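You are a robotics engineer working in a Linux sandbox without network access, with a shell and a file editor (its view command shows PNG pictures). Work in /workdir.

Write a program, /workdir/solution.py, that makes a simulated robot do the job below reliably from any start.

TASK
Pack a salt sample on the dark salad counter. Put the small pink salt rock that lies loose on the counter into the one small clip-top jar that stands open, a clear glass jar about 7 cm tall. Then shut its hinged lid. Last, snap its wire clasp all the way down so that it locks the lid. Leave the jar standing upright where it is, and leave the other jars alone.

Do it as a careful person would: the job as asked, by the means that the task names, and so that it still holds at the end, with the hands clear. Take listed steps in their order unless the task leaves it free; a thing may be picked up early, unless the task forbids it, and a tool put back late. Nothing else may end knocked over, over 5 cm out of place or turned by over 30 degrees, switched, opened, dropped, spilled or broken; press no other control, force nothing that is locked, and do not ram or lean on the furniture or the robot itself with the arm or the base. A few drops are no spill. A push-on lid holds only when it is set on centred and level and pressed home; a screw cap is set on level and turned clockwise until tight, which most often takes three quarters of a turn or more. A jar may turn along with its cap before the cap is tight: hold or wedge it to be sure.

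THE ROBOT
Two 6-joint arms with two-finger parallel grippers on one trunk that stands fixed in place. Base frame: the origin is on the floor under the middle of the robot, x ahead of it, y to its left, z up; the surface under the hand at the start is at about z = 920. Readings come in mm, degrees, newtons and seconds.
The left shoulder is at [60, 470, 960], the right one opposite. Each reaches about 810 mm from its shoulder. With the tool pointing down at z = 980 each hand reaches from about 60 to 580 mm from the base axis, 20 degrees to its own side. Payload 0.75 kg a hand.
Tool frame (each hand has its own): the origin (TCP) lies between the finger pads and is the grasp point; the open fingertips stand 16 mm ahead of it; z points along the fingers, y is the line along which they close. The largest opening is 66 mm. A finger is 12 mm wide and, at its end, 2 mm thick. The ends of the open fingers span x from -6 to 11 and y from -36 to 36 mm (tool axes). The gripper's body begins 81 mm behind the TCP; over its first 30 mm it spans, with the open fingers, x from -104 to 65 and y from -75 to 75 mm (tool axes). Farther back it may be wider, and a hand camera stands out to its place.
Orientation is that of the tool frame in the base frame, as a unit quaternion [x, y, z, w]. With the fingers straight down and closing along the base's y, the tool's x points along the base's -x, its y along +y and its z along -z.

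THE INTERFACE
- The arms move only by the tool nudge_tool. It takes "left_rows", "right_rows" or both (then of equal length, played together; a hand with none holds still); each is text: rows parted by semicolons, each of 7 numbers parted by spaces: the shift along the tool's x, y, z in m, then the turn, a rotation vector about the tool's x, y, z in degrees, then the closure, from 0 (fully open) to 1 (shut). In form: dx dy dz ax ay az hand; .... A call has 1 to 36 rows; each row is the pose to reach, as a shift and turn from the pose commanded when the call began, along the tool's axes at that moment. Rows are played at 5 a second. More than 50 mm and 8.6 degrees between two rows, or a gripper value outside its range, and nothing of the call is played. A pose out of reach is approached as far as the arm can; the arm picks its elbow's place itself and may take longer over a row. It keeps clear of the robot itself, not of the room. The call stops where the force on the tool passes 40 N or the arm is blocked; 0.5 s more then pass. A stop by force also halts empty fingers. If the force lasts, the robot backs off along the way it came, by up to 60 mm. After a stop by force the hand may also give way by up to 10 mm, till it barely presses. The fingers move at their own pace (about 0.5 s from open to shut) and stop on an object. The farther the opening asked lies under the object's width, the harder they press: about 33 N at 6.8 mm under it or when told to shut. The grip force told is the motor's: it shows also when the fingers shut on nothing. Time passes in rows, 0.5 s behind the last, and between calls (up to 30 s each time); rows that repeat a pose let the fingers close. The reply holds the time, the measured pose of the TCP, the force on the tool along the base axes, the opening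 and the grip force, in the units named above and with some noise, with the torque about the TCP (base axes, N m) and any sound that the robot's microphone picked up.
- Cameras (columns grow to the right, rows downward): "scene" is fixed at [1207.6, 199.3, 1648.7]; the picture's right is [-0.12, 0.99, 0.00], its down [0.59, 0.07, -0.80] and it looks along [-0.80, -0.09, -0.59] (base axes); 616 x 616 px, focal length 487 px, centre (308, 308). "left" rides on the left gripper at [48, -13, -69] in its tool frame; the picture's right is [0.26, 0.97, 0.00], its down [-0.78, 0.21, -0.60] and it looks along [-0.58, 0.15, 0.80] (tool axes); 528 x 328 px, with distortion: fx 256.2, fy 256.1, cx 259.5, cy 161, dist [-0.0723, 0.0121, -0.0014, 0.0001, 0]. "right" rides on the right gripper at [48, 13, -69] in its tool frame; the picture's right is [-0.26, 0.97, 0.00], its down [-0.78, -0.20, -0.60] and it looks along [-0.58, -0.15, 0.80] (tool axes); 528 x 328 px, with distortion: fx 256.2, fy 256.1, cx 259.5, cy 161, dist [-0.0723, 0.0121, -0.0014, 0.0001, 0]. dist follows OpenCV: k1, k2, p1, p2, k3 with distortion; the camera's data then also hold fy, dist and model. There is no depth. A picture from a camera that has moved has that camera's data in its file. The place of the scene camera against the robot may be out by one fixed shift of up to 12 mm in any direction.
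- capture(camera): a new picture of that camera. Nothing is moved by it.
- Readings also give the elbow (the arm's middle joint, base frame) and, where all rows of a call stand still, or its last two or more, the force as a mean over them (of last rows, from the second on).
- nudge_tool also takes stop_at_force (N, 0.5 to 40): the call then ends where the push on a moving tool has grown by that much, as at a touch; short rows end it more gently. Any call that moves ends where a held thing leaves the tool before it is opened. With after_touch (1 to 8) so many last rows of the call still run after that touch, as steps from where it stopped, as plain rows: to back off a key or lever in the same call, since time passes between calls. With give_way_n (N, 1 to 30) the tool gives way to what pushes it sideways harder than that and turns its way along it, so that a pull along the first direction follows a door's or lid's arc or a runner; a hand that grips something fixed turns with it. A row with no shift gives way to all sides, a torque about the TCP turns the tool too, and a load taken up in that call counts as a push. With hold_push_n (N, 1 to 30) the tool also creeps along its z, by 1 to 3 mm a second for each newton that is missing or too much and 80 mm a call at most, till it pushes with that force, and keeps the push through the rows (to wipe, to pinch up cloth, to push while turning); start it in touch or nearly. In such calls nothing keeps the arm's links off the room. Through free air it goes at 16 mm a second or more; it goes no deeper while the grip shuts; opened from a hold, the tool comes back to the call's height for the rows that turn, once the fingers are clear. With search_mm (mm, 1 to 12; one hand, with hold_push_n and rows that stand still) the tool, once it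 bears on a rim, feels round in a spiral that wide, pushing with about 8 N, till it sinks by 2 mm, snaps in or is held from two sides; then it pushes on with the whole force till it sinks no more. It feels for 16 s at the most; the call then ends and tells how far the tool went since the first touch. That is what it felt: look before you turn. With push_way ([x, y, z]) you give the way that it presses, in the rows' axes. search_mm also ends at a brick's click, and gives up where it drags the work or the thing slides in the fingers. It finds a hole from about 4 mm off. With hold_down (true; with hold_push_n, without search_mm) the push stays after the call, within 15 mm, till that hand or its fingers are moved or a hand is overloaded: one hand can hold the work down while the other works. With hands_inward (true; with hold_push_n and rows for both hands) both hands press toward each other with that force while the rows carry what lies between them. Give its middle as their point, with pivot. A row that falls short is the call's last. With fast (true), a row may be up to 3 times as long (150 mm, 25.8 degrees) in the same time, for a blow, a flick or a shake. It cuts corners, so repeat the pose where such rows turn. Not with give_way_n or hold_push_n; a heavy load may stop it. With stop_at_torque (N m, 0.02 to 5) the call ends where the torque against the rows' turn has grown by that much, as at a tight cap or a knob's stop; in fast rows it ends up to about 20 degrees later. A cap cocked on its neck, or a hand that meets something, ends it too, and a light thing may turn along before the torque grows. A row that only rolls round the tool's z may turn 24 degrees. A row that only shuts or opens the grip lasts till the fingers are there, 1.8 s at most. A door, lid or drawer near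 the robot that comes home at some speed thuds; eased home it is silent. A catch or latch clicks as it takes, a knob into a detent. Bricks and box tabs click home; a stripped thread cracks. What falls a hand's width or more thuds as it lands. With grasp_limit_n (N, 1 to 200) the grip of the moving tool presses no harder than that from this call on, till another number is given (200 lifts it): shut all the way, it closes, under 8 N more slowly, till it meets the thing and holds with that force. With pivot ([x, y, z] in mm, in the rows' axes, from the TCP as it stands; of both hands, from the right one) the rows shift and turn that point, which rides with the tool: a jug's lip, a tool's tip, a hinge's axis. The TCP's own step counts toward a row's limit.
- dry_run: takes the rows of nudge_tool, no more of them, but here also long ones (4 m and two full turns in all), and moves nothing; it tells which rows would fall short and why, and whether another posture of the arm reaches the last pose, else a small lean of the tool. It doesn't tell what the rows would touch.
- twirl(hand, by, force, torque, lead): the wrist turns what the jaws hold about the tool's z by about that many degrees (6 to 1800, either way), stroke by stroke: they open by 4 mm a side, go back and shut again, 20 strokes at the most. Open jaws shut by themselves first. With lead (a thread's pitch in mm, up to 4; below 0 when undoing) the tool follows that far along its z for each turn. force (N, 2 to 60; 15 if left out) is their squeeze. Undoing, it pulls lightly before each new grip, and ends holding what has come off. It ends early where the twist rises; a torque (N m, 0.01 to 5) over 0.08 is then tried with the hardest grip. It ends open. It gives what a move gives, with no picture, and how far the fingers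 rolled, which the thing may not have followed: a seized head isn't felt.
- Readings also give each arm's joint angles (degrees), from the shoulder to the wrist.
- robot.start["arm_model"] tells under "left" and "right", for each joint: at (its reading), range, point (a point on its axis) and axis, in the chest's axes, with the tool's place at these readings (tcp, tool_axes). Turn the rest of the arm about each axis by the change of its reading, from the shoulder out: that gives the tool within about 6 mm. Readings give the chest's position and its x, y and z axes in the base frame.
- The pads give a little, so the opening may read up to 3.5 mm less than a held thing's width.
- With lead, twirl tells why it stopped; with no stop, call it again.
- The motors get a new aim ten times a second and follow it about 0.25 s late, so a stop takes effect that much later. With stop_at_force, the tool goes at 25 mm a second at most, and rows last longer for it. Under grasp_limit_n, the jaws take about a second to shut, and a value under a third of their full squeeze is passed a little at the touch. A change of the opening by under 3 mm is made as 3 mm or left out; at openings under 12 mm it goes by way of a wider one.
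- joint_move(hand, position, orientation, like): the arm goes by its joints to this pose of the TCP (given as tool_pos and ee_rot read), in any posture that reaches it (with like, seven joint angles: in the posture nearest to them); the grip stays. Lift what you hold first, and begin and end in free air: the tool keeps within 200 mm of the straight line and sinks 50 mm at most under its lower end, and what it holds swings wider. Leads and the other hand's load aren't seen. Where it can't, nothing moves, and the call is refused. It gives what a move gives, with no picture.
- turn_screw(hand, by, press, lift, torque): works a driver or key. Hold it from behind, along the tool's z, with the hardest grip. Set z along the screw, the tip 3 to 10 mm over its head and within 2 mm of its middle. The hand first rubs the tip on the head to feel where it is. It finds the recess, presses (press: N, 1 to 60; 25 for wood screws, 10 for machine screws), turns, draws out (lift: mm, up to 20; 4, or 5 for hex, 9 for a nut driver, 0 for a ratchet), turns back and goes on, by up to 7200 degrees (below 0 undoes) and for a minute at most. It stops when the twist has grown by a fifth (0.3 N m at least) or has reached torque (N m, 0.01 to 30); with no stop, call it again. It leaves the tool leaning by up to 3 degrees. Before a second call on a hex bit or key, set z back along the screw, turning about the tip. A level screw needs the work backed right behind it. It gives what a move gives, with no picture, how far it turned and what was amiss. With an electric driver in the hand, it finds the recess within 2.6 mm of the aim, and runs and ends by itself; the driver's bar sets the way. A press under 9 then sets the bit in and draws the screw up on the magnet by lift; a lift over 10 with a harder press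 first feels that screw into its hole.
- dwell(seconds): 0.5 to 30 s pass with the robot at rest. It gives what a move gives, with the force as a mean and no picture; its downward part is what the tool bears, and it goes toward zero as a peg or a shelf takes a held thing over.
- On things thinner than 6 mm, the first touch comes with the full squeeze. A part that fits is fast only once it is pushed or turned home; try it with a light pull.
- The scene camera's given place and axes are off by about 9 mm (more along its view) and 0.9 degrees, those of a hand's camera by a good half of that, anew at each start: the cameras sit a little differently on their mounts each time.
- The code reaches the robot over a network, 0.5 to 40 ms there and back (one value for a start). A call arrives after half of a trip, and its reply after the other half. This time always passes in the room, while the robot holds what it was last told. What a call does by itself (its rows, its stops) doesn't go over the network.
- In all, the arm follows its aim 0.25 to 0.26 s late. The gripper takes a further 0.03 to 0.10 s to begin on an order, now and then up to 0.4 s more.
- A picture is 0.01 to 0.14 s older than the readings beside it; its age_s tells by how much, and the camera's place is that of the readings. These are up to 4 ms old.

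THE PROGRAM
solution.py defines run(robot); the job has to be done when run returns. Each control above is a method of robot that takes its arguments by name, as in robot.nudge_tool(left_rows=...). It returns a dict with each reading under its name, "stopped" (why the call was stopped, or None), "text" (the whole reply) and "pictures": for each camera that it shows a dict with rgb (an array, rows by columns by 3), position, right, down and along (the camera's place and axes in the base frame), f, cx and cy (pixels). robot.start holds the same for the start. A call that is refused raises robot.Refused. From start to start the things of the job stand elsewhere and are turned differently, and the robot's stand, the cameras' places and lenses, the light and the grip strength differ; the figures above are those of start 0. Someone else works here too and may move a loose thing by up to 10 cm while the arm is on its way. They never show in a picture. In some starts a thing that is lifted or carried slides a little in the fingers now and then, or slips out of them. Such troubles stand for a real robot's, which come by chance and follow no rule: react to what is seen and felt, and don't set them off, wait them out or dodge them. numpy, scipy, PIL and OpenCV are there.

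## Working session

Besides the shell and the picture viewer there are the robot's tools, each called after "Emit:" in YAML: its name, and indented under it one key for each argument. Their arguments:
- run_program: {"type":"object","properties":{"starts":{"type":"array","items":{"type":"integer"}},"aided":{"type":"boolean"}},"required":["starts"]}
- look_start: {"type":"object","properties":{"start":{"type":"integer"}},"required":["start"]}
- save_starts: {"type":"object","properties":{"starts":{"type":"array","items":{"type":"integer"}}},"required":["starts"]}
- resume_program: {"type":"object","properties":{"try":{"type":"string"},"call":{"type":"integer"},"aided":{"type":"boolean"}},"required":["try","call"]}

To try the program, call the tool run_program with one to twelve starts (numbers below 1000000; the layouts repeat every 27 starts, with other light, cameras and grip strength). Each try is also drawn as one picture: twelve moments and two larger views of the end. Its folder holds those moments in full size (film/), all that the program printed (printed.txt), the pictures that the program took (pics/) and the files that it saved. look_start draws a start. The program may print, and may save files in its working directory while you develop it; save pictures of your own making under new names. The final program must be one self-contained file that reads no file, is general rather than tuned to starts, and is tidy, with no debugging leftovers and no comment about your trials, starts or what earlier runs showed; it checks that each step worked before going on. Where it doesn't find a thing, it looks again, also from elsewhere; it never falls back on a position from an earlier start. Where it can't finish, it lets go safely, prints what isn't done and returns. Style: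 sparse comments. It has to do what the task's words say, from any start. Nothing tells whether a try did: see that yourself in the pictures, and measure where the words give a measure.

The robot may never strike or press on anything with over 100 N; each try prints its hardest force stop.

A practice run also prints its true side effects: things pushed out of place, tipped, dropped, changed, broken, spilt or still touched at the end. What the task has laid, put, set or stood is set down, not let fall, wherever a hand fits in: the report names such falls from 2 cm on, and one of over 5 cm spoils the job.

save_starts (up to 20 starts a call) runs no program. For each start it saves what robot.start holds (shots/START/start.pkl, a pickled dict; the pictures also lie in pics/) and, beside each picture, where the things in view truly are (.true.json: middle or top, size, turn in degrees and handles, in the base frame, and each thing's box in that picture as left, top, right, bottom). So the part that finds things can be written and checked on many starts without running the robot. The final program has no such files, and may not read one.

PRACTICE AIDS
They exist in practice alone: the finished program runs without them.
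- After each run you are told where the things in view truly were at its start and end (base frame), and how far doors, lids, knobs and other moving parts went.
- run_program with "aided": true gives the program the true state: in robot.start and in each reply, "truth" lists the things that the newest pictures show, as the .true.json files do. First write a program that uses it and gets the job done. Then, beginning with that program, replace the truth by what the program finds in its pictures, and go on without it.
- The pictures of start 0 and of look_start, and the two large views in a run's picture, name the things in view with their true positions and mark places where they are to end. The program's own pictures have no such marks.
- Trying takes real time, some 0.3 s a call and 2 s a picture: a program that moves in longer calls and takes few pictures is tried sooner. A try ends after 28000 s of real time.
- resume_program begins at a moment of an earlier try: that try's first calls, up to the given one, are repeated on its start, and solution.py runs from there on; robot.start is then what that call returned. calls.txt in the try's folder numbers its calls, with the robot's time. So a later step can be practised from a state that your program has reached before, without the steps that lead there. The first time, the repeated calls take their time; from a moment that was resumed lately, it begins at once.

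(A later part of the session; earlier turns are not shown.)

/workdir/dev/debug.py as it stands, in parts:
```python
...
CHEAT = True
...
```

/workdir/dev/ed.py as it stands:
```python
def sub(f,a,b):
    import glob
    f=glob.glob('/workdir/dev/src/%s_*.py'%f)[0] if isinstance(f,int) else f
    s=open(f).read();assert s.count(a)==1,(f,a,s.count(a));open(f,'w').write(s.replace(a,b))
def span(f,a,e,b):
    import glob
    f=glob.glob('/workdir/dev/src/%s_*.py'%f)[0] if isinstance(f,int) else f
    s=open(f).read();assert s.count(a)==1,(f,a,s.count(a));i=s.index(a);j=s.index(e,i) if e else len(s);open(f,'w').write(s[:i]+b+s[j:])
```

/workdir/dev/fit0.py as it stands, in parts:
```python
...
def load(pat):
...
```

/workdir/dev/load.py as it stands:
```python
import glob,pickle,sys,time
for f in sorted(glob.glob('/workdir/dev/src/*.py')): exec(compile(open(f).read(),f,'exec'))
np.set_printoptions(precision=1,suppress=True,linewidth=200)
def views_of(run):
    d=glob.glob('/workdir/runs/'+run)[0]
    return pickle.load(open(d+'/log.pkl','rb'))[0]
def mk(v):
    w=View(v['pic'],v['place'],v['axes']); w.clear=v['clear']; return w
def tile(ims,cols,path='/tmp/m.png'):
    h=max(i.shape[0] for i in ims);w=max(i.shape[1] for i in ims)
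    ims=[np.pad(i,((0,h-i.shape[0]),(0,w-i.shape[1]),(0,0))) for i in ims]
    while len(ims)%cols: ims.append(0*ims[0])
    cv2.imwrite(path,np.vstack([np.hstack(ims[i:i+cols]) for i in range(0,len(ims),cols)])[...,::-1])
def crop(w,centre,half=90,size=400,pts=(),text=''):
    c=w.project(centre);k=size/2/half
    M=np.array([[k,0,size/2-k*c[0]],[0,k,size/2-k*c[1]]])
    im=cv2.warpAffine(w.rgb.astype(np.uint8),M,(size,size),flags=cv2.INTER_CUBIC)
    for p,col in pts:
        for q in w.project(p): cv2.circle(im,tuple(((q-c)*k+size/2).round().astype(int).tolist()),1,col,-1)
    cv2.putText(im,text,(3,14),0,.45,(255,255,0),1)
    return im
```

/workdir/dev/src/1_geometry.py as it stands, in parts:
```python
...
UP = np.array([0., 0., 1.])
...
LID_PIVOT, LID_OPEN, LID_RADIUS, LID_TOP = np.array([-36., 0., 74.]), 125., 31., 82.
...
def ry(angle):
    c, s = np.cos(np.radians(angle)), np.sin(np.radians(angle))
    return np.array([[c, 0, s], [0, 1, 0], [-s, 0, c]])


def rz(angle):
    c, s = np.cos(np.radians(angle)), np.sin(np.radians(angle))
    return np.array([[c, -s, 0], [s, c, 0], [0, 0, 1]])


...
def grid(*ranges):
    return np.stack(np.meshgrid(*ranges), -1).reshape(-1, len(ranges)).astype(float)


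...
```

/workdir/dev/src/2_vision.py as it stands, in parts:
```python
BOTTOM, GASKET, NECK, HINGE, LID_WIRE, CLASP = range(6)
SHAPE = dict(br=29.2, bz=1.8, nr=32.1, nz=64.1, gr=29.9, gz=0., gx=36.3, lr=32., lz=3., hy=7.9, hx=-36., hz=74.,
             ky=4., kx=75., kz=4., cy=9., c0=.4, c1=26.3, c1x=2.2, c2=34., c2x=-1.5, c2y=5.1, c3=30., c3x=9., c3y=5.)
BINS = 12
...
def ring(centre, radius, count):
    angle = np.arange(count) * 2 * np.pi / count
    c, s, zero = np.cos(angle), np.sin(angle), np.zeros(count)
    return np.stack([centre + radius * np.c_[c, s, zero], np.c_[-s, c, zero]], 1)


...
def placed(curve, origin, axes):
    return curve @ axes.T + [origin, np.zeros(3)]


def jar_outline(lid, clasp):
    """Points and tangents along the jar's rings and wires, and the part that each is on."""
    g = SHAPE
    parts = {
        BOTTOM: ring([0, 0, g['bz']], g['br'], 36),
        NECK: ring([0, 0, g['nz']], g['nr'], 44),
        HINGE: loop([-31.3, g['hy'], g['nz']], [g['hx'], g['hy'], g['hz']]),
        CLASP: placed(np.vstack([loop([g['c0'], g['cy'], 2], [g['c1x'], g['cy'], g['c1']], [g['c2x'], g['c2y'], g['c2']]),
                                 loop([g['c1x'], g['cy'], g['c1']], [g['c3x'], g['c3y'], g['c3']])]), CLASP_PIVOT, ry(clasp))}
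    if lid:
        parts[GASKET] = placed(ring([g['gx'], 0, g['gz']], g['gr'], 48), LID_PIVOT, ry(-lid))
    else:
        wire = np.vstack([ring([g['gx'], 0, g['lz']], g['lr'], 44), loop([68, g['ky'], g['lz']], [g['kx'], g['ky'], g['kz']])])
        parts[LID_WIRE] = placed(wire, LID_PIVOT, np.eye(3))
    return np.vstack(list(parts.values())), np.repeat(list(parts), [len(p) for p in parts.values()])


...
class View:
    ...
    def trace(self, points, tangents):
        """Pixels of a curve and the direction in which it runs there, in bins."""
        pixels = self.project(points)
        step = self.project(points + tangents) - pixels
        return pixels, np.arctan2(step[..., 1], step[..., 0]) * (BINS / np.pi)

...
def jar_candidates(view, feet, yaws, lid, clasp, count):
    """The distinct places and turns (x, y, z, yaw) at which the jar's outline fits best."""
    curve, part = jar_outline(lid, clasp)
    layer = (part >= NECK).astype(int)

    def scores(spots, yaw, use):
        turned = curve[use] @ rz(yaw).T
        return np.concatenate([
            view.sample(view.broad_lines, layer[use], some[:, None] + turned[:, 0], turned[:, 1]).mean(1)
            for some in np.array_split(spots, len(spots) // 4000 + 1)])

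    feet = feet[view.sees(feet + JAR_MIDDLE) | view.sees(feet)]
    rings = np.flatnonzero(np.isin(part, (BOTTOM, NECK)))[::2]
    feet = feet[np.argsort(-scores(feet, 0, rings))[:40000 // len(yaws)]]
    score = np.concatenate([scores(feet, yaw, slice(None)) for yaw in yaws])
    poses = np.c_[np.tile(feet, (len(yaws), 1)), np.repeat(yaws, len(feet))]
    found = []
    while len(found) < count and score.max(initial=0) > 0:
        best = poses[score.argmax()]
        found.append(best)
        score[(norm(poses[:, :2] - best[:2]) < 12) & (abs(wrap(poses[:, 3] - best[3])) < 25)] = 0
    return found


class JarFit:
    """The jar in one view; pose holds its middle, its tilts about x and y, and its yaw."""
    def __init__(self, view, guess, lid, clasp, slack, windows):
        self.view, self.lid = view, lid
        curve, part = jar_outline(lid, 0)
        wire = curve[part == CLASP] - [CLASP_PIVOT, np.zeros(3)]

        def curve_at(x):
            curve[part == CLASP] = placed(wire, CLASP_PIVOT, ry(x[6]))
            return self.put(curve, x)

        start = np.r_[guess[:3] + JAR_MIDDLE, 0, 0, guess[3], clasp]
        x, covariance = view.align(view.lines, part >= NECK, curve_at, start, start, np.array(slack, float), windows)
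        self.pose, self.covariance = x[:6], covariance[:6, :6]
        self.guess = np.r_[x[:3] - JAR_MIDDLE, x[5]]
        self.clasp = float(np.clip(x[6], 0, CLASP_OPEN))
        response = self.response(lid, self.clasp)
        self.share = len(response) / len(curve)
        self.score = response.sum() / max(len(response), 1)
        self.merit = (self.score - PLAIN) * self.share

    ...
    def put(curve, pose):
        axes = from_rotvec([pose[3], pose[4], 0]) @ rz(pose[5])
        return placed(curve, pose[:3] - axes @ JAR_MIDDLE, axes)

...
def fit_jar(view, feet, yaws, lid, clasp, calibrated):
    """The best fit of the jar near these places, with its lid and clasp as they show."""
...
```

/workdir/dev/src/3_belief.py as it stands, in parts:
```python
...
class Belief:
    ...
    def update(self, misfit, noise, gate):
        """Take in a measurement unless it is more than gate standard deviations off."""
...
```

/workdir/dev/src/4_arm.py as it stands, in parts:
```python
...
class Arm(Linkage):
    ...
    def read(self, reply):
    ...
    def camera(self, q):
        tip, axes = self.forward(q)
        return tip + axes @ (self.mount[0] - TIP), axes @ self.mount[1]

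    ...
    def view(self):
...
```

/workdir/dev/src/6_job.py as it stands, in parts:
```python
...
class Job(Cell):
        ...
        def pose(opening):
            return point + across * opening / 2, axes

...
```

Emit:
run_program:
  starts: [17,21,9]
  aided: true

```text
start 17: the program ran to its end; ended at 152 s after 89 calls; force stops 0; side effects: none; picture: runs/026_start17/film.png
truly, at the start (base frame, mm): small pink salt rock middle [614.0, 416.0, 931.0], turned -155.0 degrees; clip-top jar middle [424.0, 197.0, 952.0], turned -45.0 degrees; clip-top jar lid middle [467.0, 240.0, 1017.0], turned to 125.0 degrees (shut 0.0, open 125.0); clip-top jar clasp middle [384.0, 156.0, 954.0], turned to 100.0 degrees (shut 0.0, open 100.0); clump of cucumber slices middle [545.0, -332.0, 1017.0], turned -36.0 degrees; clump of cucumber slices middle [525.0, -286.0, 1017.0], turned -96.0 degrees; big cork lid middle [574.0, -291.0, 1125.0], turned 90.0 degrees; clump of cucumber slices middle [571.0, -341.0, 979.0], turned -3.0 degrees; clump of cucumber slices middle [594.0, -337.0, 1017.0], turned 24.0 degrees; clump of cucumber slices middle [549.0, -334.0, 941.0], turned -30.0 degrees; big pickle jar middle [574.0, -291.0, 1016.0], turned 90.0 degrees; clump of cucumber slices middle [554.0, -246.0, 1017.0], turned -156.0 degrees; clump of cucumber slices middle [599.0, -335.0, 941.0], turned 30.0 degrees; clump of cucumber slices middle [616.0, -319.0, 979.0], turned 57.0 degrees; clump of cucumber slices middle [624.0, -297.0, 1017.0], turned 84.0 degrees
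truly, at the end (base frame, mm): small pink salt rock middle [425.0, 201.0, 936.0], turned 150.0 degrees; clip-top jar middle [422.0, 198.0, 952.0], turned -45.0 degrees; clip-top jar lid middle [422.0, 198.0, 995.0], turned to -0.0 degrees (shut 0.0, open 125.0); clip-top jar clasp middle [393.0, 168.0, 983.0], turned to 0.0 degrees (shut 0.0, open 100.0); big cork lid middle [574.0, -291.0, 1125.0], turned 90.0 degrees; clump of cucumber slices middle [545.0, -332.0, 1017.0], turned -36.0 degrees; clump of cucumber slices middle [525.0, -286.0, 1017.0], turned -96.0 degrees; clump of cucumber slices middle [530.0, -314.0, 979.0], turned -63.0 degrees; clump of cucumber slices middle [594.0, -337.0, 1017.0], turned 24.0 degrees; clump of cucumber slices middle [533.0, -264.0, 979.0], turned -123.0 degrees; clump of cucumber slices middle [571.0, -341.0, 979.0], turned -3.0 degrees; clump of cucumber slices middle [554.0, -246.0, 1017.0], turned -156.0 degrees; clump of cucumber slices middle [524.0, -291.0, 941.0], turned -90.0 degrees; big pickle jar middle [574.0, -291.0, 1016.0], turned 90.0 degrees; clump of cucumber slices middle [549.0, -334.0, 941.0], turned -30.0 degrees; clump of cucumber slices middle [624.0, -297.0, 1017.0], turned 84.0 degrees
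truly, parts that move: clip-top jar lid turns from 0 (shut) to 125 (open) degrees: 125 at the start, -0 to 125 on the way, -0 at the end; clip-top jar clasp turns from 0 (shut) to 100 (open) degrees: 100 at the start, -0 to 100 on the way, 0 at the end

start 21: the program ran to its end; ended at 207 s after 109 calls; force stops 0; side effects: none; picture: runs/026_start21/film.png
truly, at the start (base frame, mm): small pink salt rock middle [607.0, 247.0, 938.0], turned -68.0 degrees; clip-top jar middle [525.0, 72.0, 959.0], turned -161.0 degrees; clip-top jar lid middle [545.0, 14.0, 1024.0], turned to 125.0 degrees (shut 0.0, open 125.0); clip-top jar clasp middle [507.0, 126.0, 961.0], turned to 100.0 degrees (shut 0.0, open 100.0); clump of cucumber slices middle [637.0, -299.0, 1024.0], turned -89.0 degrees; clump of cucumber slices middle [662.0, -342.0, 1024.0], turned -29.0 degrees; clump of cucumber slices middle [645.0, -326.0, 986.0], turned -56.0 degrees; big cork lid middle [687.0, -298.0, 1132.0], turned 97.0 degrees; clump of cucumber slices middle [642.0, -276.0, 986.0], turned -116.0 degrees; clump of cucumber slices middle [637.0, -304.0, 948.0], turned -83.0 degrees; clump of cucumber slices middle [667.0, -344.0, 948.0], turned -23.0 degrees; clump of cucumber slices middle [661.0, -256.0, 1024.0], turned -149.0 degrees; clump of cucumber slices middle [690.0, -348.0, 986.0], turned 4.0 degrees
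truly, at the end (base frame, mm): small pink salt rock middle [524.0, 56.0, 943.0], turned 49.0 degrees; clip-top jar middle [516.0, 63.0, 959.0], turned -159.0 degrees; clip-top jar lid middle [516.0, 63.0, 1002.0], turned to -0.0 degrees (shut 0.0, open 125.0); clip-top jar clasp middle [501.0, 102.0, 990.0], turned to 0.0 degrees (shut 0.0, open 100.0); clump of cucumber slices middle [637.0, -299.0, 1024.0], turned -89.0 degrees; big cork lid middle [687.0, -298.0, 1132.0], turned 97.0 degrees; clump of cucumber slices middle [662.0, -342.0, 1024.0], turned -29.0 degrees; clump of cucumber slices middle [645.0, -326.0, 986.0], turned -56.0 degrees
truly, parts that move: clip-top jar lid turns from 0 (shut) to 125 (open) degrees: 125 at the start, -0 to 125 on the way, -0 at the end; clip-top jar clasp turns from 0 (shut) to 100 (open) degrees: 100 at the start, -0 to 100 on the way, 0 at the end

start 9: the program ran to its end; ended at 206 s after 110 calls; force stops 0; side effects: none; picture: runs/026_start9/film.png
truly, at the start (base frame, mm): small pink salt rock middle [542.0, 141.0, 928.0], turned 171.0 degrees; clip-top jar middle [466.0, -44.0, 950.0], turned -94.0 degrees; clip-top jar lid middle [527.0, -49.0, 1015.0], turned to 125.0 degrees (shut 0.0, open 125.0); clip-top jar clasp middle [408.0, -40.0, 952.0], turned to 100.0 degrees (shut 0.0, open 100.0)
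truly, at the end (base frame, mm): small pink salt rock middle [456.0, -41.0, 932.0], turned 162.0 degrees; clip-top jar middle [462.0, -44.0, 950.0], turned -98.0 degrees; clip-top jar lid middle [462.0, -44.0, 993.0], turned to -0.0 degrees (shut 0.0, open 125.0); clip-top jar clasp middle [420.0, -39.0, 981.0], turned to 0.0 degrees (shut 0.0, open 100.0); big cork lid middle [491.0, -572.0, 1123.0], turned 87.0 degrees; clump of cucumber slices middle [442.0, -565.0, 1015.0], turned -99.0 degrees; clump of cucumber slices middle [473.0, -526.0, 1015.0], turned -159.0 degrees; clump of cucumber slices middle [450.0, -543.0, 977.0], turned -126.0 degrees; clump of cucumber slices middle [460.0, -611.0, 1015.0], turned -39.0 degrees; clump of cucumber slices middle [446.0, -593.0, 977.0], turned -66.0 degrees; clump of cucumber slices middle [522.0, -533.0, 1015.0], turned 141.0 degrees; clump of cucumber slices middle [496.0, -522.0, 977.0], turned 174.0 degrees; big pickle jar middle [491.0, -572.0, 1014.0], turned 87.0 degrees; clump of cucumber slices middle [441.0, -570.0, 939.0], turned -93.0 degrees; clump of cucumber slices middle [468.0, -528.0, 939.0], turned -153.0 degrees; clump of cucumber slices middle [509.0, -619.0, 1015.0], turned 21.0 degrees
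truly, parts that move: clip-top jar lid turns from 0 (shut) to 125 (open) degrees: 125 at the start, -0 to 125 on the way, -0 at the end; clip-top jar clasp turns from 0 (shut) to 100 (open) degrees: 100 at the start, -0 to 100 on the way, 0 at the end
```

```bash
cd /workdir
cat > dev/tr.sh <<'E'
# compact trace: tr.sh RUN [from_time] [to_time]
awk -v a=${2:-0} -v b=${3:-9999} '$1+0>=a && $1+0<=b' /workdir/runs/$1/trace.txt | sed -E 's/\. / /g; s/\.\]/]/g; s/ +/ /g; s/\[ /[/g; s/ rock\?? [-0-9]+ [-0-9]+ [0-9]+//; s/ lean / l/; s/ err / e/; s/ tip / /; s/ jar / /; s/-0([] ])/0\1/g' | cut -c1-170
E
sh dev/tr.sh 026_start21 45
```

```text
 45.8 l still_holding/grip 2 e[-1 -1 -2] [14 9 110] l22 F [-21 18 -11] w 25.7 g 32.4 | 525 72 959 y109 t0 lid 125 cl 100.0 
 45.8 SEE confirm True 0.72 share 0.34 [0.8 -1.3 -0.3 0.2 0.3 0.1] 0.9
 47.3 l settle/glide 5 e[-2 1 -6] [6 4 78] l21 F [-2 2 2] w 25.7 g 32.2 | 525 72 959 y109 t0 lid 125 cl 100.0 
 48.2 l put_in/settle 2 e[4 -1 6] [2 -1 90] l23 F [18 -12 3] w 25.7 g 31.7 | 525 72 959 y109 t0 lid 125 cl 100.0 
 49.1 l put_in/settle 2 e[-1 0 -4] [5 3 80] l22 F [26 -21 7] w 25.7 g 31.9 | 525 72 959 y109 t0 lid 125 cl 100.0 
 50.0 l put_in/settle 2 e[0 0 3] [4 2 88] l22 F [0 0 -9] w 25.7 g 31.9 | 525 72 959 y109 t0 lid 125 cl 100.0 
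 52.1 l release/glide 8 e[-2 0 2] [-3 -1 63] l22 F [2 -2 7] w 25.7 g 31.9 | 525 72 959 y109 t0 lid 125 cl 100.0 
 54.0 l release/grip 4 e[-2 1 1] [-3 -1 62] l22 F [1 0 0] w 31.7 g 0.0 | 525 72 959 y109 t0 lid 125 cl 100.0 
 55.5 l release/grip 4 e[-2 1 3] [-3 -1 64] l22 F [-17 14 -9] w 17.5 g 0.0 | 525 72 959 y109 t0 lid 125 cl 100.0 
 57.5 l release/glide 7 e[-1 0 2] [14 9 114] l22 F [6 -4 -4] w 17.5 g 0.0 | 525 72 959 y109 t0 lid 125 cl 100.0 
 58.8 l look/grip 2 e[-2 0 5] [14 10 117] l23 F [8 -6 -3] w 66.0 g 0.0 | 525 72 959 y109 t0 lid 125 cl 100.0 
 63.7 l look/travel 22 e[-1 2 0] [32 -14 154] l45 F [26 -12 8] w 66.0 g 0.0 | 525 72 959 y109 t0 lid 125 cl 100.0 
 63.7 SEE True 0.69 [-0.1 0.4 -1.5 0.1 0.4 0.1] 0.7 [526.7 72.2 922.7] yaw 109.7 lid 122 cl 90.8 | jar 525 72 959 y109 t0 lid 125 cl 100.0
 63.7 PLAN shut_lid/plan_lid 8.5 right 0.3s
 69.6 l park/travel 20 e[-1 1 -2] [423 117 285] l12 F [7 0 5] w 66.0 g 0.0 | 525 72 959 y109 t0 lid 125 cl 100.0 
 75.3 r look/travel 22 e[-1 1 2] [-1 44 145] l45 F [-16 -22 -10] w 66.0 g 0.0 | 525 72 959 y109 t0 lid 125 cl 100.0 
 75.3 SEE True 0.66 [-4.2 -2.3 0.2 2 0.8 -0.7] 1.2 [522.5 68.1 922.2] yaw 110.1 lid 122 cl 96.5 | jar 525 72 959 y109 t0 lid 125 cl 100.0
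 86.6 r look/travel 40 e[-1 -1 -4] [-64 31 174] l44 F [21 20 8] w 66.0 g 0.0 | 525 72 959 y109 t0 lid 125 cl 100.0 
 86.6 SEE True 0.61 [-1.2 0.9 -1.5 1 0.7 0.6] 1.6 [522 68.3 921.8] yaw 109.9 lid 122 cl 96.8 | jar 525 72 959 y109 t0 lid 125 cl 100.0
 91.9 r look/travel 17 e[0 1 -2] [-151 113 228] l30 F [14 13 8] w 66.0 g 0.1 | 525 72 959 y109 t0 lid 125 cl 100.0 
 91.9 SEE True 0.46 [-1 3.6 -1.7 0.9 0.4 -0.6] 1.5 [521.9 68.3 921.5] yaw 109.5 lid 122 cl 99.7 | jar 525 72 959 y109 t0 lid 125 cl 100.0
 91.9 PLAN shut_lid/plan_lid 5.9 right 0.1s
 94.5 r shut_lid/grip 1 e[-1 0 -1] [-152 113 230] l30 F [6 5 -2] w 0.0 g 25.9 | 525 72 959 y109 t0 lid 125 cl 100.0 
 97.5 r shut_lid/travel 12 e[1 0 0] [-96 -4 131] l49 F [2 0 7] w 0.0 g 25.7 | 525 72 959 y109 t0 lid 125 cl 100.0 
 99.2 r settle/glide 6 e[1 0 0] [-88 -18 98] l49 F [-16 -14 -4] w 0.0 g 25.8 | 525 72 959 y109 t0 lid 125 cl 100.0 
100.5 r shut_lid/glide 4 e[0 -1 -3] [-83 -12 106] l48 F [1 0 -9] w 0.0 g 25.8 | 525 72 959 y109 t0 lid 122 cl 100.0 
104.8 r shut_lid 19 e[0 -1 -1] [18 0 96] l49 F [-12 -14 -3] w 0.0 g 25.6 | 525 72 959 y109 t0 lid 0 cl 100.0 heard: thud 
106.1 r shut_lid 4 e[0 0 -5] [15 4 137] l52 F [18 19 4] w 0.0 g 25.9 | 525 72 959 y109 t0 lid 0 cl 100.0 
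107.4 r look/grip 2 e[0 -1 -4] [15 5 138] l52 F [5 4 -3] w 66.0 g 0.2 | 525 72 959 y109 t0 lid 0 cl 100.0 
114.4 r look/travel 32 e[0 -1 -4] [12 46 113] l44 F [11 13 0] w 66.0 g 0.0 | 525 72 959 y109 t0 lid 0 cl 100.0 
114.4 CHEAT | 525 72 959 y109 t0 lid 0 cl 100.0
114.4 PLAN choose_turn/plan_stroke 9.1 left 0.1s
114.4 PLAN choose_turn/plan_stroke 3.9 left 0.1s
114.4 PLAN choose_turn/plan_squeeze 2.7 left 0.1s
114.4 PLAN choose_turn/plan_stroke 9.5 left 0.1s
114.4 PLAN choose_turn/plan_stroke 9.0 left 0.1s
114.4 PLAN choose_turn/plan_stroke 9.8 left 0.1s
114.4 PLAN choose_turn/plan_stroke 9.0 left 0.1s
114.4 PLAN raise_clasp/plan_stroke 9.1 left 0.1s
121.0 r park/travel 23 e[2 0 0] [-387 398 288] l12 F [8 3 11] w 66.0 g 0.2 | 525 72 959 y109 t0 lid 0 cl 100.0 
126.0 l look/travel 18 e[-1 -2 3] [44 44 122] l15 F [-9 8 -2] w 66.0 g 0.1 | 525 72 959 y109 t0 lid 0 cl 100.0 
126.0 CHEAT | 525 72 959 y109 t0 lid 0 cl 100.0
127.5 l look/travel 5 e[-1 -2 3] [44 44 121] l15 F [-9 8 -2] w 66.0 g 0.0 | 525 72 959 y109 t0 lid 0 cl 100.0 
127.5 CHEAT | 525 72 959 y109 t0 lid 0 cl 100.0
127.5 PLAN choose_turn/plan_stroke 7.3 left 0.1s
127.5 PLAN choose_turn/plan_stroke 2.1 left 0.1s
127.5 PLAN choose_turn/plan_squeeze 0.5 left 0.1s
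127.5 PLAN raise_clasp/plan_stroke 7.3 left 0.1s
129.1 l raise_clasp/grip 1 e[0 -2 3] [43 43 122] l16 F [-7 6 0] w 43.9 g 0.0 | 525 72 959 y109 t0 lid 0 cl 100.0 
133.3 l approach/travel 18 e[1 1 2] [65 0 84] l53 F [1 0 5] w 43.9 g 0.1 | 525 72 959 y109 t0 lid 0 cl 100.0 
135.0 l raise_clasp/approach 6 e[1 2 1] [64 -2 46] l50 F [3 0 5] w 43.9 g 0.0 | 525 72 959 y109 t0 lid 0 cl 100.0 
136.1 l raise_clasp/glide 3 e[0 0 2] [51 0 36] l50 F [-13 7 0] w 43.9 g 0.1 | 525 72 959 y109 t0 lid 0 cl 100.0 
137.0 l settle/glide 2 e[0 0 1] [51 0 36] l50 F [-13 8 1] w 43.9 g 0.0 | 525 72 959 y109 t0 lid 0 cl 100.0 
137.9 l raise_clasp/settle 2 e[0 0 -1] [51 0 34] l50 F [2 0 4] w 43.9 g 0.1 | 525 72 959 y109 t0 lid 0 cl 100.0 
139.8 l lock_clasp/raise_clasp 7 e[-1 0 -1] [51 0 33] l50 F [7 0 7] w 19.2 g 32.8 | 520 70 959 y109 t0 lid 0 cl 100.0 
141.9 l lock_clasp/raise_clasp 8 e[1 -1 1] [54 -1 45] l10 F [-20 16 -7] w 19.2 g 32.8 | 522 68 959 y109 t0 lid 0 cl 60.8 
144.5 l raise_clasp/grip 3 e[1 0 0] [54 -1 44] l10 F [13 -9 6] w 44.2 g 0.0 | 522 68 959 y109 t0 lid 0 cl 60.7 
145.6 l raise_clasp/glide 3 e[1 -2 2] [55 0 63] l10 F [-3 0 -6] w 44.2 g 0.1 | 522 68 959 y109 t0 lid 0 cl 60.7 
146.9 l raise_clasp/withdraw 4 e[1 -1 2] [59 1 102] l14 F [25 -19 10] w 44.2 g 0.1 | 522 68 959 y109 t0 lid 0 cl 60.7 
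148.8 l look/grip 2 e[1 -1 2] [59 1 102] l14 F [5 -3 3] w 66.0 g 0.0 | 522 68 959 y109 t0 lid 0 cl 60.7 
152.0 l look/travel 13 e[0 -1 -3] [42 43 115] l15 F [7 -5 -2] w 66.0 g 0.1 | 522 68 959 y109 t0 lid 0 cl 60.7 
152.0 CHEAT | 522 68 959 y109 t0 lid 0 cl 60.7
152.0 PLAN choose_turn/plan_stroke 3.9 left 0.1s
152.0 PLAN choose_turn/plan_stroke 2.0 left 0.1s
152.0 PLAN choose_turn/plan_squeeze 0.5 left 0.1s
152.0 PLAN raise_clasp/plan_stroke 3.9 left 0.1s
153.5 l raise_clasp/grip 1 e[0 -2 -2] [45 40 116] l15 F [21 -20 10] w 43.9 g 0.0 | 522 68 959 y109 t0 lid 0 cl 60.7 
158.6 l approach/travel 23 e[0 0 -2] [64 2 94] l53 F [-1 0 5] w 43.9 g 0.0 | 522 68 959 y109 t0 lid 0 cl 60.7 
160.3 l raise_clasp/approach 6 e[0 1 -1] [63 -1 57] l50 F [0 0 5] w 43.9 g 0.1 | 522 68 959 y109 t0 lid 0 cl 60.7 
161.4 l raise_clasp/glide 3 e[0 -1 1] [49 1 49] l50 F [-12 8 0] w 43.9 g 0.1 | 522 68 959 y109 t0 lid 0 cl 60.7 
162.3 l settle/glide 2 e[0 -1 1] [49 1 49] l50 F [-12 7 -1] w 43.9 g 0.0 | 522 68 959 y109 t0 lid 0 cl 60.7 
163.2 l raise_clasp/settle 2 e[0 1 -1] [51 -1 47] l50 F [-12 4 1] w 43.9 g 0.0 | 522 68 959 y109 t0 lid 0 cl 60.7 
165.3 l lock_clasp/raise_clasp 7 e[1 2 -1] [51 -2 47] l50 F [-9 5 1] w 19.0 g 33.3 | 518 66 959 y108 t0 lid 0 cl 60.8 
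167.2 l lock_clasp/raise_clasp 7 e[1 1 0] [47 -1 54] l16 F [-18 13 -6] w 19.0 g 33.0 | 519 65 960 y108 t1 lid 0 cl 26.7 
169.4 l raise_clasp/grip 3 e[1 0 0] [47 -2 54] l16 F [11 -8 6] w 43.9 g 0.1 | 519 65 959 y108 t0 lid 0 cl 26.8 
170.5 l raise_clasp/glide 3 e[0 1 -3] [52 -1 67] l15 F [1 -1 -8] w 43.9 g 0.1 | 519 65 959 y108 t0 lid 0 cl 26.8 
171.8 l raise_clasp/withdraw 4 e[1 1 -2] [55 1 108] l19 F [2 -2 -7] w 43.9 g 0.1 | 519 65 959 y108 t0 lid 0 cl 26.8 
172.9 l look/grip 2 e[1 1 -2] [55 1 108] l19 F [7 -6 -3] w 66.0 g 0.0 | 519 65 959 y108 t0 lid 0 cl 26.8 
176.1 l look/travel 13 e[0 1 -5] [24 47 116] l29 F [16 -16 6] w 66.0 g 0.1 | 519 65 959 y108 t0 lid 0 cl 26.8 
176.1 CHEAT | 519 65 959 y108 t0 lid 0 cl 26.8
176.1 PLAN squeeze/plan_squeeze 0.5 left 0.0s
176.9 l squeeze/grip 1 e[0 1 -5] [25 43 116] l29 F [18 -16 6] w 66.0 g 0.0 | 519 65 959 y108 t0 lid 0 cl 26.8 
179.2 l approach/travel 9 e[0 0 -1] [42 7 128] l26 F [-13 11 -5] w 66.0 g 0.1 | 519 65 959 y108 t0 lid 0 cl 26.8 
180.9 l squeeze/approach 6 e[1 1 -2] [38 4 88] l22 F [-16 14 -7] w 66.0 g 0.2 | 519 65 959 y108 t0 lid 0 cl 26.8 
182.0 l settle/glide 3 e[-1 1 -1] [35 1 77] l22 F [2 -2 7] w 66.0 g 0.1 | 519 65 959 y108 t0 lid 0 cl 26.8 
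182.9 l squeeze/settle 2 e[2 -1 0] [33 0 79] l23 F [-4 3 1] w 66.0 g 0.0 | 519 65 959 y108 t0 lid 0 cl 26.8 
183.8 l squeeze/settle 2 e[-2 1 -1] [36 2 77] l22 F [20 -17 5] w 66.0 g 0.4 | 519 65 959 y108 t0 lid 0 cl 26.8 
184.7 l squeeze/settle 2 e[0 -1 0] [33 1 79] l22 F [-17 15 -7] w 66.0 g 0.0 | 519 65 959 y108 t0 lid 0 cl 26.8 
186.0 l squeeze/glide 4 e[0 -1 2] [32 0 77] l22 F [-8 7 0] w 66.0 g 0.0 | 519 65 959 y108 t0 lid 0 cl 26.8 
186.9 l lock_clasp/squeeze 2 e[4 -4 15] [32 0 76] l22 F [-2 1 9] w 66.0 g 0.5 | 519 65 959 y108 t0 lid 0 cl 26.8 
189.1 l lock_clasp/squeeze 8 e[2 -3 15] [26 2 79] l22 F [-12 11 3] w 48.0 g 3.9 | 518 65 959 y108 t0 lid 0 cl 6.7 
190.8 l lock_clasp/squeeze 6 e[8 -8 41] [28 3 79] l22 F [14 -12 29] w 49.0 g 6.8 | 518 65 960 y108 t1 lid 0 cl 7.3 
192.1 l lock_clasp/squeeze 4 e[4 -6 42] [29 5 80] l21 F [0 -1 21] w 45.1 g 12.4 | 516 66 961 y108 t3 lid 0 cl 2.1 
193.6 l lock_clasp/squeeze 4 e[5 -6 42] [29 5 81] l21 F [5 -4 24] w 39.6 g 9.0 | 517 65 960 y107 t2 lid 0 cl -0.0 heard: click 
194.5 l squeeze/grip 2 e[6 -5 41] [29 3 80] l21 F [0 1 21] w 43.7 g 3.7 | 517 65 959 y107 t0 lid 0 cl 0.0 
195.9 l lock_clasp/squeeze 4 e[0 0 11] [21 0 89] l23 F [-2 4 -2] w 42.7 g 0.6 | 518 62 961 y109 t3 lid 0 cl -0.0 
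198.2 l squeeze/glide 6 e[1 -2 -1] [23 4 92] l22 F [0 -1 -8] w 54.7 g 0.1 | 516 63 959 y111 t0 lid 0 cl 0.0 
199.4 l squeeze/withdraw 4 e[1 -2 0] [28 6 133] l26 F [8 -7 -1] w 54.7 g 0.1 | 516 63 959 y111 t0 lid 0 cl 0.0 
200.6 l look/grip 2 e[1 -2 0] [28 7 133] l26 F [2 -3 -6] w 65.5 g 0.0 | 516 63 959 y111 t0 lid 0 cl 0.0 
202.5 l look/travel 7 e[2 0 -4] [32 56 108] l29 F [16 -15 6] w 65.5 g 0.1 | 516 63 959 y111 t0 lid 0 cl 0.0 
202.5 CHEAT | 516 63 959 y111 t0 lid 0 cl 0.0
207.4 l park/travel 20 e[0 -1 0] [431 86 289] l12 F [8 -2 7] w 65.5 g 0.1 | 516 63 959 y111 t0 lid 0 cl 0.0 
```

```bash
cd /workdir && cat > /tmp/c.py <<'E'
exec(open('/workdir/dev/load.py').read())
ims=[]
for r in ('026_start17','026_start9','026_start21'):
    for i,v in enumerate(views_of(r)):
        if v['kind']=='jar' and v['T']['clip-top jar lid']['now']<10:
            w=mk(v);c=v['T']['clip-top jar clasp']['now']
            ims.append(crop(w,v['foot']+rz(v['yaw'])@[10,0,50],80,380,[],'%s %d cl%.0f'%(r[-2:],i,c)))
print(len(ims));tile(ims[:12],4)
E
python /tmp/c.py
```

```text
14
```

View /tmp/m.png

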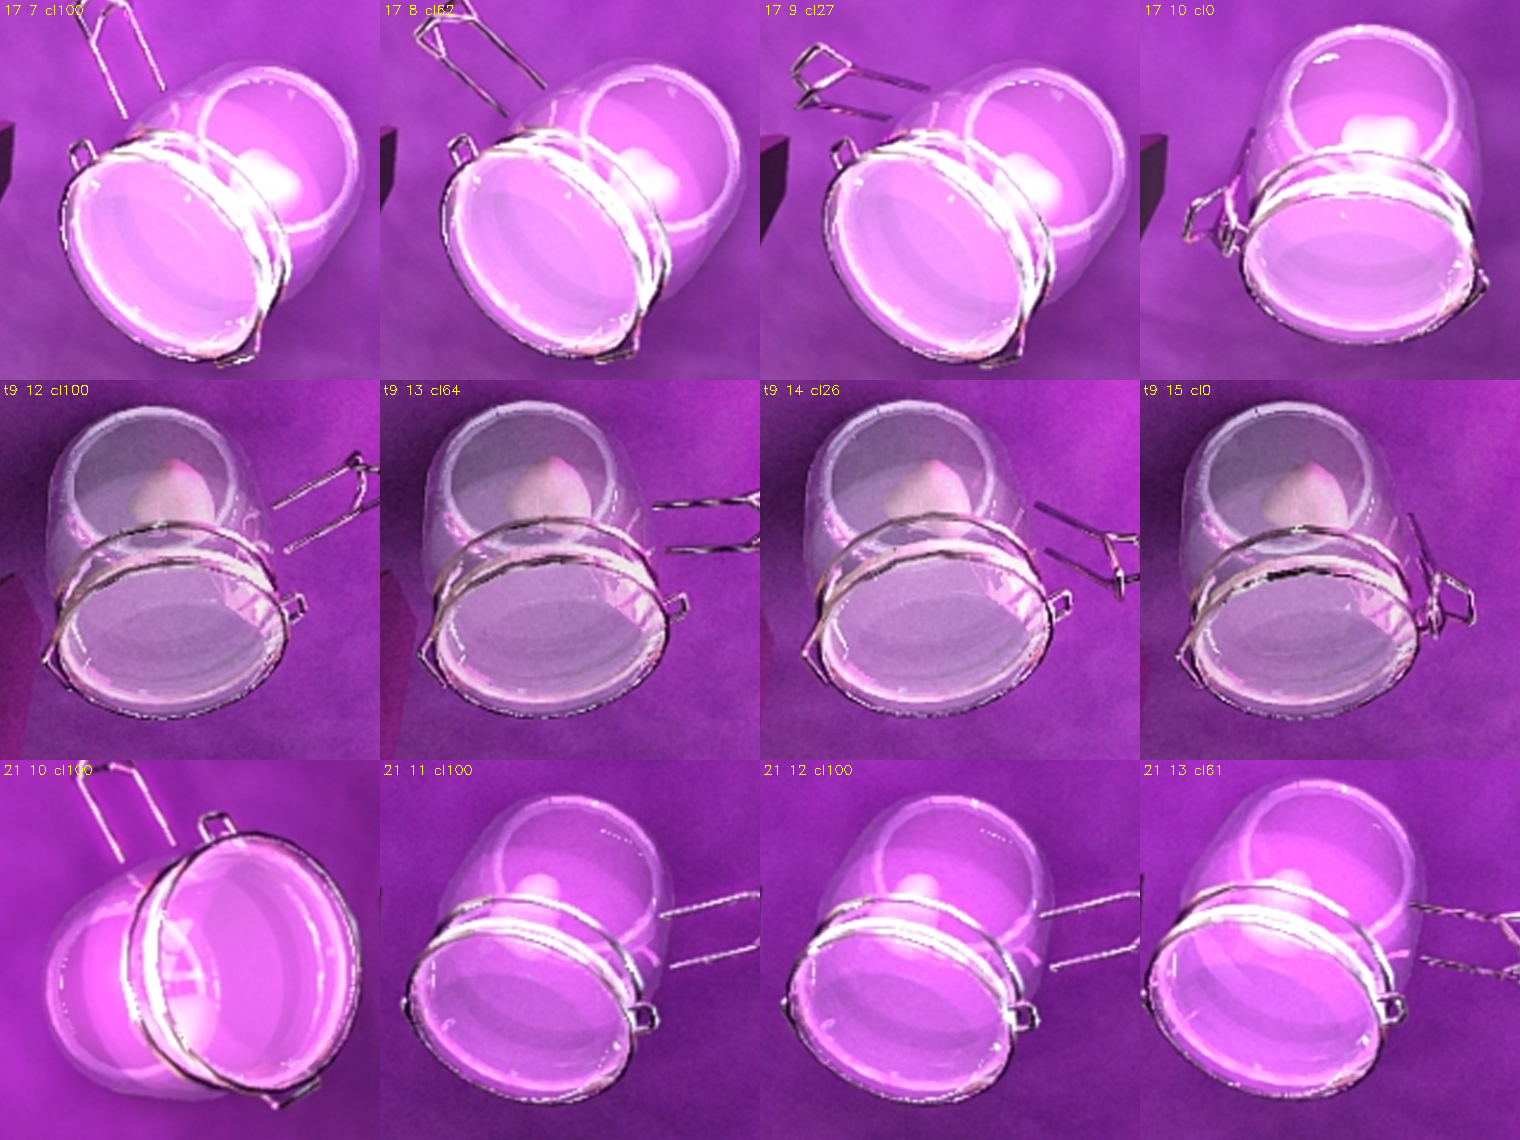

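```bash
cd /workdir && cat > /tmp/e.py <<'E'
from ed import *
sub(2,'''def jar_outline(lid, clasp):
    """Points and tangents along the jar's rings and wires, and the part that each is on."""''','''def jar_outline(lid, clasp, camera=UP):
    """Points and tangents along the jar's rings and wires, and the part that each is on."""''')
sub(2,'''        parts[LID_WIRE] = placed(wire, LID_PIVOT, np.eye(3))
''','''        parts[LID_WIRE] = placed(wire, LID_PIVOT, np.eye(3))
        parts[NECK] = parts[NECK][parts[NECK][:, 0, :2] @ camera[:2] >= 0]
''')
sub(2,'''        curve, part = jar_outline(lid, 0)
''','''        self.camera = (view.place - guess[:3]) @ rz(guess[3])
        curve, part = jar_outline(lid, 0, self.camera)
''')
sub(2,'''        curve, part = jar_outline(lid, clasp)
        use =''','''        curve, part = jar_outline(lid, clasp, self.camera)
        use =''')
E
PYTHONPATH=dev python /tmp/e.py
cat > dev/tune.py <<'E'
exec(open('/workdir/dev/load.py').read())
D=[]
for r in sys.argv[1:]:
    for i,v in enumerate(views_of(r)):
        if v['kind']=='jar' and v['T']['clip-top jar lid']['now']<1:
            D.append((mk(v),v,v['T']['clip-top jar clasp']['now'],r[-2:]+' %d'%i))
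def total(F):
    t=0
    for f,(w,v,c,_) in zip(F,D):
        cur,part=jar_outline(0,c,f.camera);cur=f.put(cur,f.pose);px,way=w.trace(cur[:,0],cur[:,1])
        r=map_coordinates(w.lines,[(part>=NECK)*1,np.rint(way)%BINS,px[:,1],px[:,0]],order=1);t+=(r-.3).sum()
    return t
G=[fit_jar(w,v['foot']+grid(np.arange(-12,13,3),np.arange(-12,13,3),[0]),v['yaw']+np.arange(-4,5,4),0,c,True).guess for w,v,c,_ in D]
for it in range(4):
    F=[JarFit(w,np.r_[g[:2],v['foot'][2],v['yaw']],0,c,[15,15,2,.7,.7,2,.01],(4,3,2)) for g,(w,v,c,_) in zip(G,D)];G=[f.guess for f in F]
    print('score',np.array([f.score*100 for f in F]).round())
    for keys in (('lr','lz'),('gx',),('kx','kz'),('ky',),('hx','hz'),('hy',),('c0','c1x'),('c1',),('c2','c2x'),('c2y',),('c3','c3x'),('c3y',),('cy',)):
        base=[SHAPE[k] for k in keys];best=(-1e9,)
        for d in product(np.arange(-4,4.1,1)*(1 if it<2 else .3),repeat=len(keys)):
            SHAPE.update(zip(keys,np.add(base,d)));best=max(best,(total(F),d))
        SHAPE.update(zip(keys,np.add(base,best[1])))
    print({k:round(float(x),1) for k,x in SHAPE.items()})
for f,(w,v,c,n) in zip(F,D):print(n,f.guess-np.r_[v['foot'],v['yaw']],f.pose[3:5])
tile([crop(w,v['foot']+rz(v['yaw'])@[18,0,50],85,400,[(f.put(jar_outline(0,c,f.camera)[0],f.pose)[:,0],(0,255,0))],n) for f,(w,v,c,n) in list(zip(F,D))[1:14:2][:6]],3)
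E
python dev/tune.py 026_start17 026_start9 026_start21
```

```text
score [55. 51. 52. 51. 55. 56. 57. 55. 59. 59. 58. 53. 52. 48.]
{'br': 29.2, 'bz': 1.8, 'nr': 32.1, 'nz': 64.1, 'gr': 29.9, 'gz': 0.0, 'gx': 36.3, 'lr': 30.0, 'lz': 0.0, 'hy': 10.9, 'hx': -32.0, 'hz': 78.0, 'ky': 4.0, 'kx': 73.0, 'kz': 4.0, 'cy': 9.0, 'c0': 0.4, 'c1': 25.3, 'c1x': 2.2, 'c2': 34.0, 'c2x': -1.5, 'c2y': 5.1, 'c3': 32.0, 'c3x': 9.0, 'c3y': 6.0}
score [56. 55. 53. 52. 58. 60. 59. 57. 60. 60. 60. 57. 49. 53.]
{'br': 29.2, 'bz': 1.8, 'nr': 32.1, 'nz': 64.1, 'gr': 29.9, 'gz': 0.0, 'gx': 36.3, 'lr': 30.0, 'lz': 0.0, 'hy': 9.9, 'hx': -30.0, 'hz': 81.0, 'ky': 4.0, 'kx': 73.0, 'kz': 4.0, 'cy': 9.0, 'c0': 0.4, 'c1': 25.3, 'c1x': 2.2, 'c2': 34.0, 'c2x': -1.5, 'c2y': 5.1, 'c3': 32.0, 'c3x': 9.0, 'c3y': 6.0}
score [57. 55. 54. 53. 59. 60. 60. 57. 60. 59. 59. 56. 50. 52.]
{'br': 29.2, 'bz': 1.8, 'nr': 32.1, 'nz': 64.1, 'gr': 29.9, 'gz': 0.0, 'gx': 36.3, 'lr': 30.3, 'lz': 0.0, 'hy': 10.5, 'hx': -30.0, 'hz': 80.7, 'ky': 4.0, 'kx': 73.0, 'kz': 4.3, 'cy': 9.0, 'c0': 0.1, 'c1': 25.3, 'c1x': 2.2, 'c2': 34.0, 'c2x': -1.5, 'c2y': 5.1, 'c3': 31.7, 'c3x': 9.3, 'c3y': 6.3}
score [57. 56. 54. 53. 58. 60. 60. 56. 60. 60. 59. 57. 51. 52.]
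{'br': 29.2, 'bz': 1.8, 'nr': 32.1, 'nz': 64.1, 'gr': 29.9, 'gz': 0.0, 'gx': 36.3, 'lr': 30.3, 'lz': 0.0, 'hy': 10.5, 'hx': -29.7, 'hz': 81.3, 'ky': 4.0, 'kx': 73.0, 'kz': 4.6, 'cy': 9.0, 'c0': 0.1, 'c1': 25.3, 'c1x': 1.9, 'c2': 34.0, 'c2x': -1.5, 'c2y': 5.1, 'c3': 31.7, 'c3x': 9.3, 'c3y': 7.2}
17 7 [ 0.1 -0.7 -0.8  0. ] [-0.2  0.4]
17 8 [-0.9 -0.5 -0.8 -0.2] [-0.1  0.3]
17 9 [ 0.1  0.7 -1.  -0.1] [-0.2  0.3]
17 10 [ 1.2  0.1 -0.2  0.2] [-0.2  0.4]
t9 12 [-1.7  0.6  0.  -0.9] [-0.3 -0. ]
t9 13 [-2.  -0.7  0.  -1.5] [-0.3  0.1]
t9 14 [-2.3 -0.1 -0.8 -0.1] [-0.4 -0. ]
t9 15 [ 0.6  1.1 -0.4  0.3] [-0.3  0.1]
21 10 [0.2 1.7 0.7 0.2] [-0.2 -0.2]
21 11 [ 2.5  1.5  0.6 -0.2] [0.2 0.2]
21 12 [ 2.6  1.5  0.5 -0.2] [0.1 0.2]
21 13 [-0.3 -2.4  0.3 -0.6] [0.3 0.1]
21 14 [-0.6 -0.8  0.5 -0.2] [0.1 0.1]
21 15 [-0.5  0.1  0.1  1.6] [ 0.1 -0. ]/workdir/dev/src/2_vision.py:19: RuntimeWarning: invalid value encountered in divide
  return np.stack([points, np.tile(span / norm(span), (count, 1))], 1)
```

View /tmp/m.png

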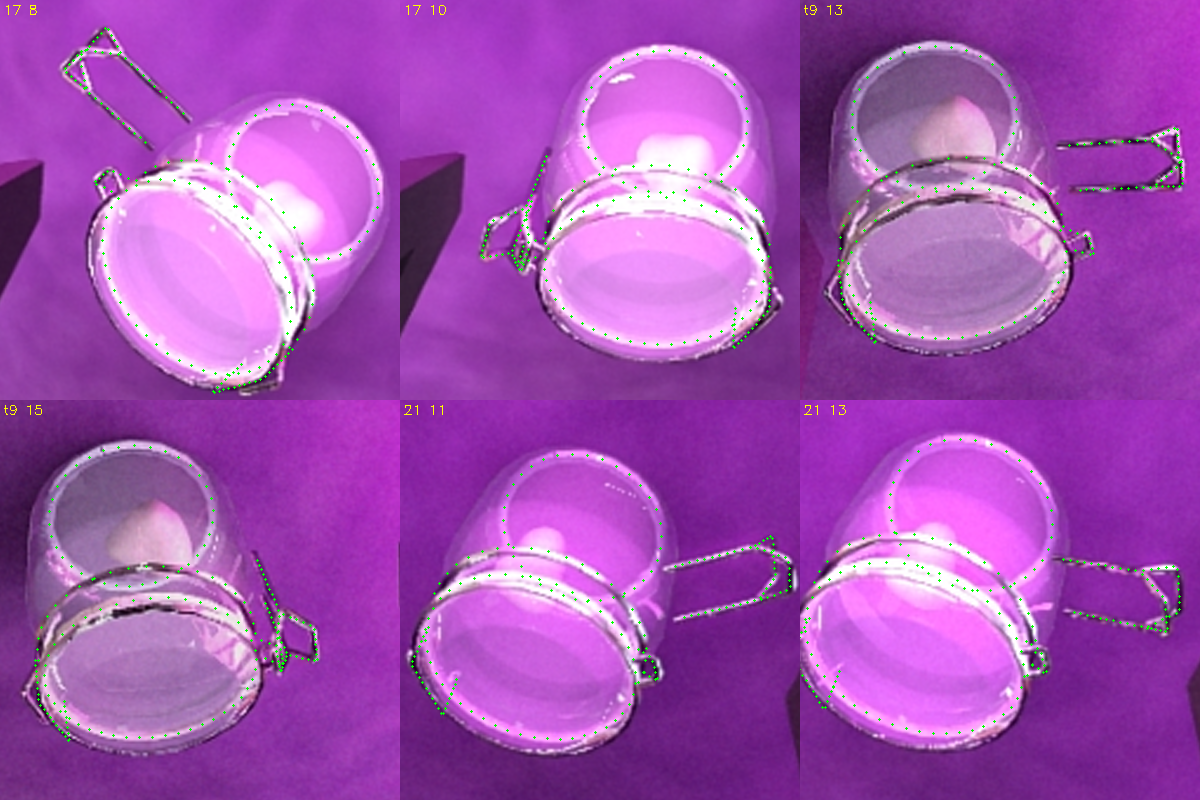

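```bash
cd /workdir && cat > /tmp/e.py <<'E'
from ed import *
sub(2,'''    if lid:
        parts[GASKET] = placed(ring([g['gx'], 0, g['gz']], g['gr'], 48), LID_PIVOT, ry(-lid))
    else:
''','''    parts[GASKET] = placed(ring([g['gx'], 0, g['gz']], g['gr'], 48), LID_PIVOT, ry(-lid))
    if not lid:
''')
sub(2,"lr=32., lz=3.","lr=32.1, lz=4.")
sub(2,"kx=75., kz=4.","kx=73.5, kz=4.")
sub(2,"c1=26.3, c1x=2.2","c1=25.3, c1x=2.")
sub(2,"c3=30., c3x=9., c3y=5.","c3=31.7, c3x=9.3, c3y=6.6")
f='/workdir/dev/tune.py'
sub(f,"('gx',),","")
sub(f,"('hx','hz'),('hy',),","")
sub(f,"(1 if it<2 else .3)",".25")
E
PYTHONPATH=dev python /tmp/e.py; python dev/tune.py 026_start17 026_start9 026_start21 | tail -16
```

```text
score [60. 59. 57. 57. 59. 60. 61. 58. 61. 62. 63. 60. 57. 55.]
{'br': 29.2, 'bz': 1.8, 'nr': 32.1, 'nz': 64.1, 'gr': 29.9, 'gz': 0.0, 'gx': 36.3, 'lr': 31.6, 'lz': 5.0, 'hy': 7.9, 'hx': -36.0, 'hz': 74.0, 'ky': 4.0, 'kx': 73.2, 'kz': 3.2, 'cy': 9.0, 'c0': 0.2, 'c1': 25.1, 'c1x': 1.8, 'c2': 34.0, 'c2x': -1.5, 'c2y': 5.1, 'c3': 31.9, 'c3x': 9.1, 'c3y': 7.3}
17 7 [ 0.3 -0.6 -0.8 -0.3] [-0.2  0.5]
17 8 [-0.6 -0.7 -1.  -0.7] [-0.1  0.4]
17 9 [ 0.1  0.8 -0.9 -0.6] [-0.2  0.4]
17 10 [ 1.2 -0.1 -0.4  0. ] [-0.1  0.4]
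t9 12 [-1.5  0.4 -0.3 -0.9] [-0.  0.]
t9 13 [-2.  -0.8 -0.2 -1.6] [-0.1 -0. ]
t9 14 [-2.4 -0.2 -0.9 -0. ] [-0.2 -0.1]
t9 15 [ 0.5  1.  -0.3 -0.1] [-0.2  0. ]
21 10 [0.3 1.7 0.7 0.4] [-0.3 -0.3]
21 11 [ 2.5  1.5  0.6 -0.1] [0.1 0.1]
21 12 [ 2.6  1.5  0.5 -0. ] [0.  0.1]
21 13 [-0.3 -2.4  0.4 -0.6] [0.2 0.1]
21 14 [-0.6 -0.9  0.1 -0.5] [0.1 0.1]
21 15 [-0.6  0.2  0.2  1.8] [ 0.1 -0.1]
```

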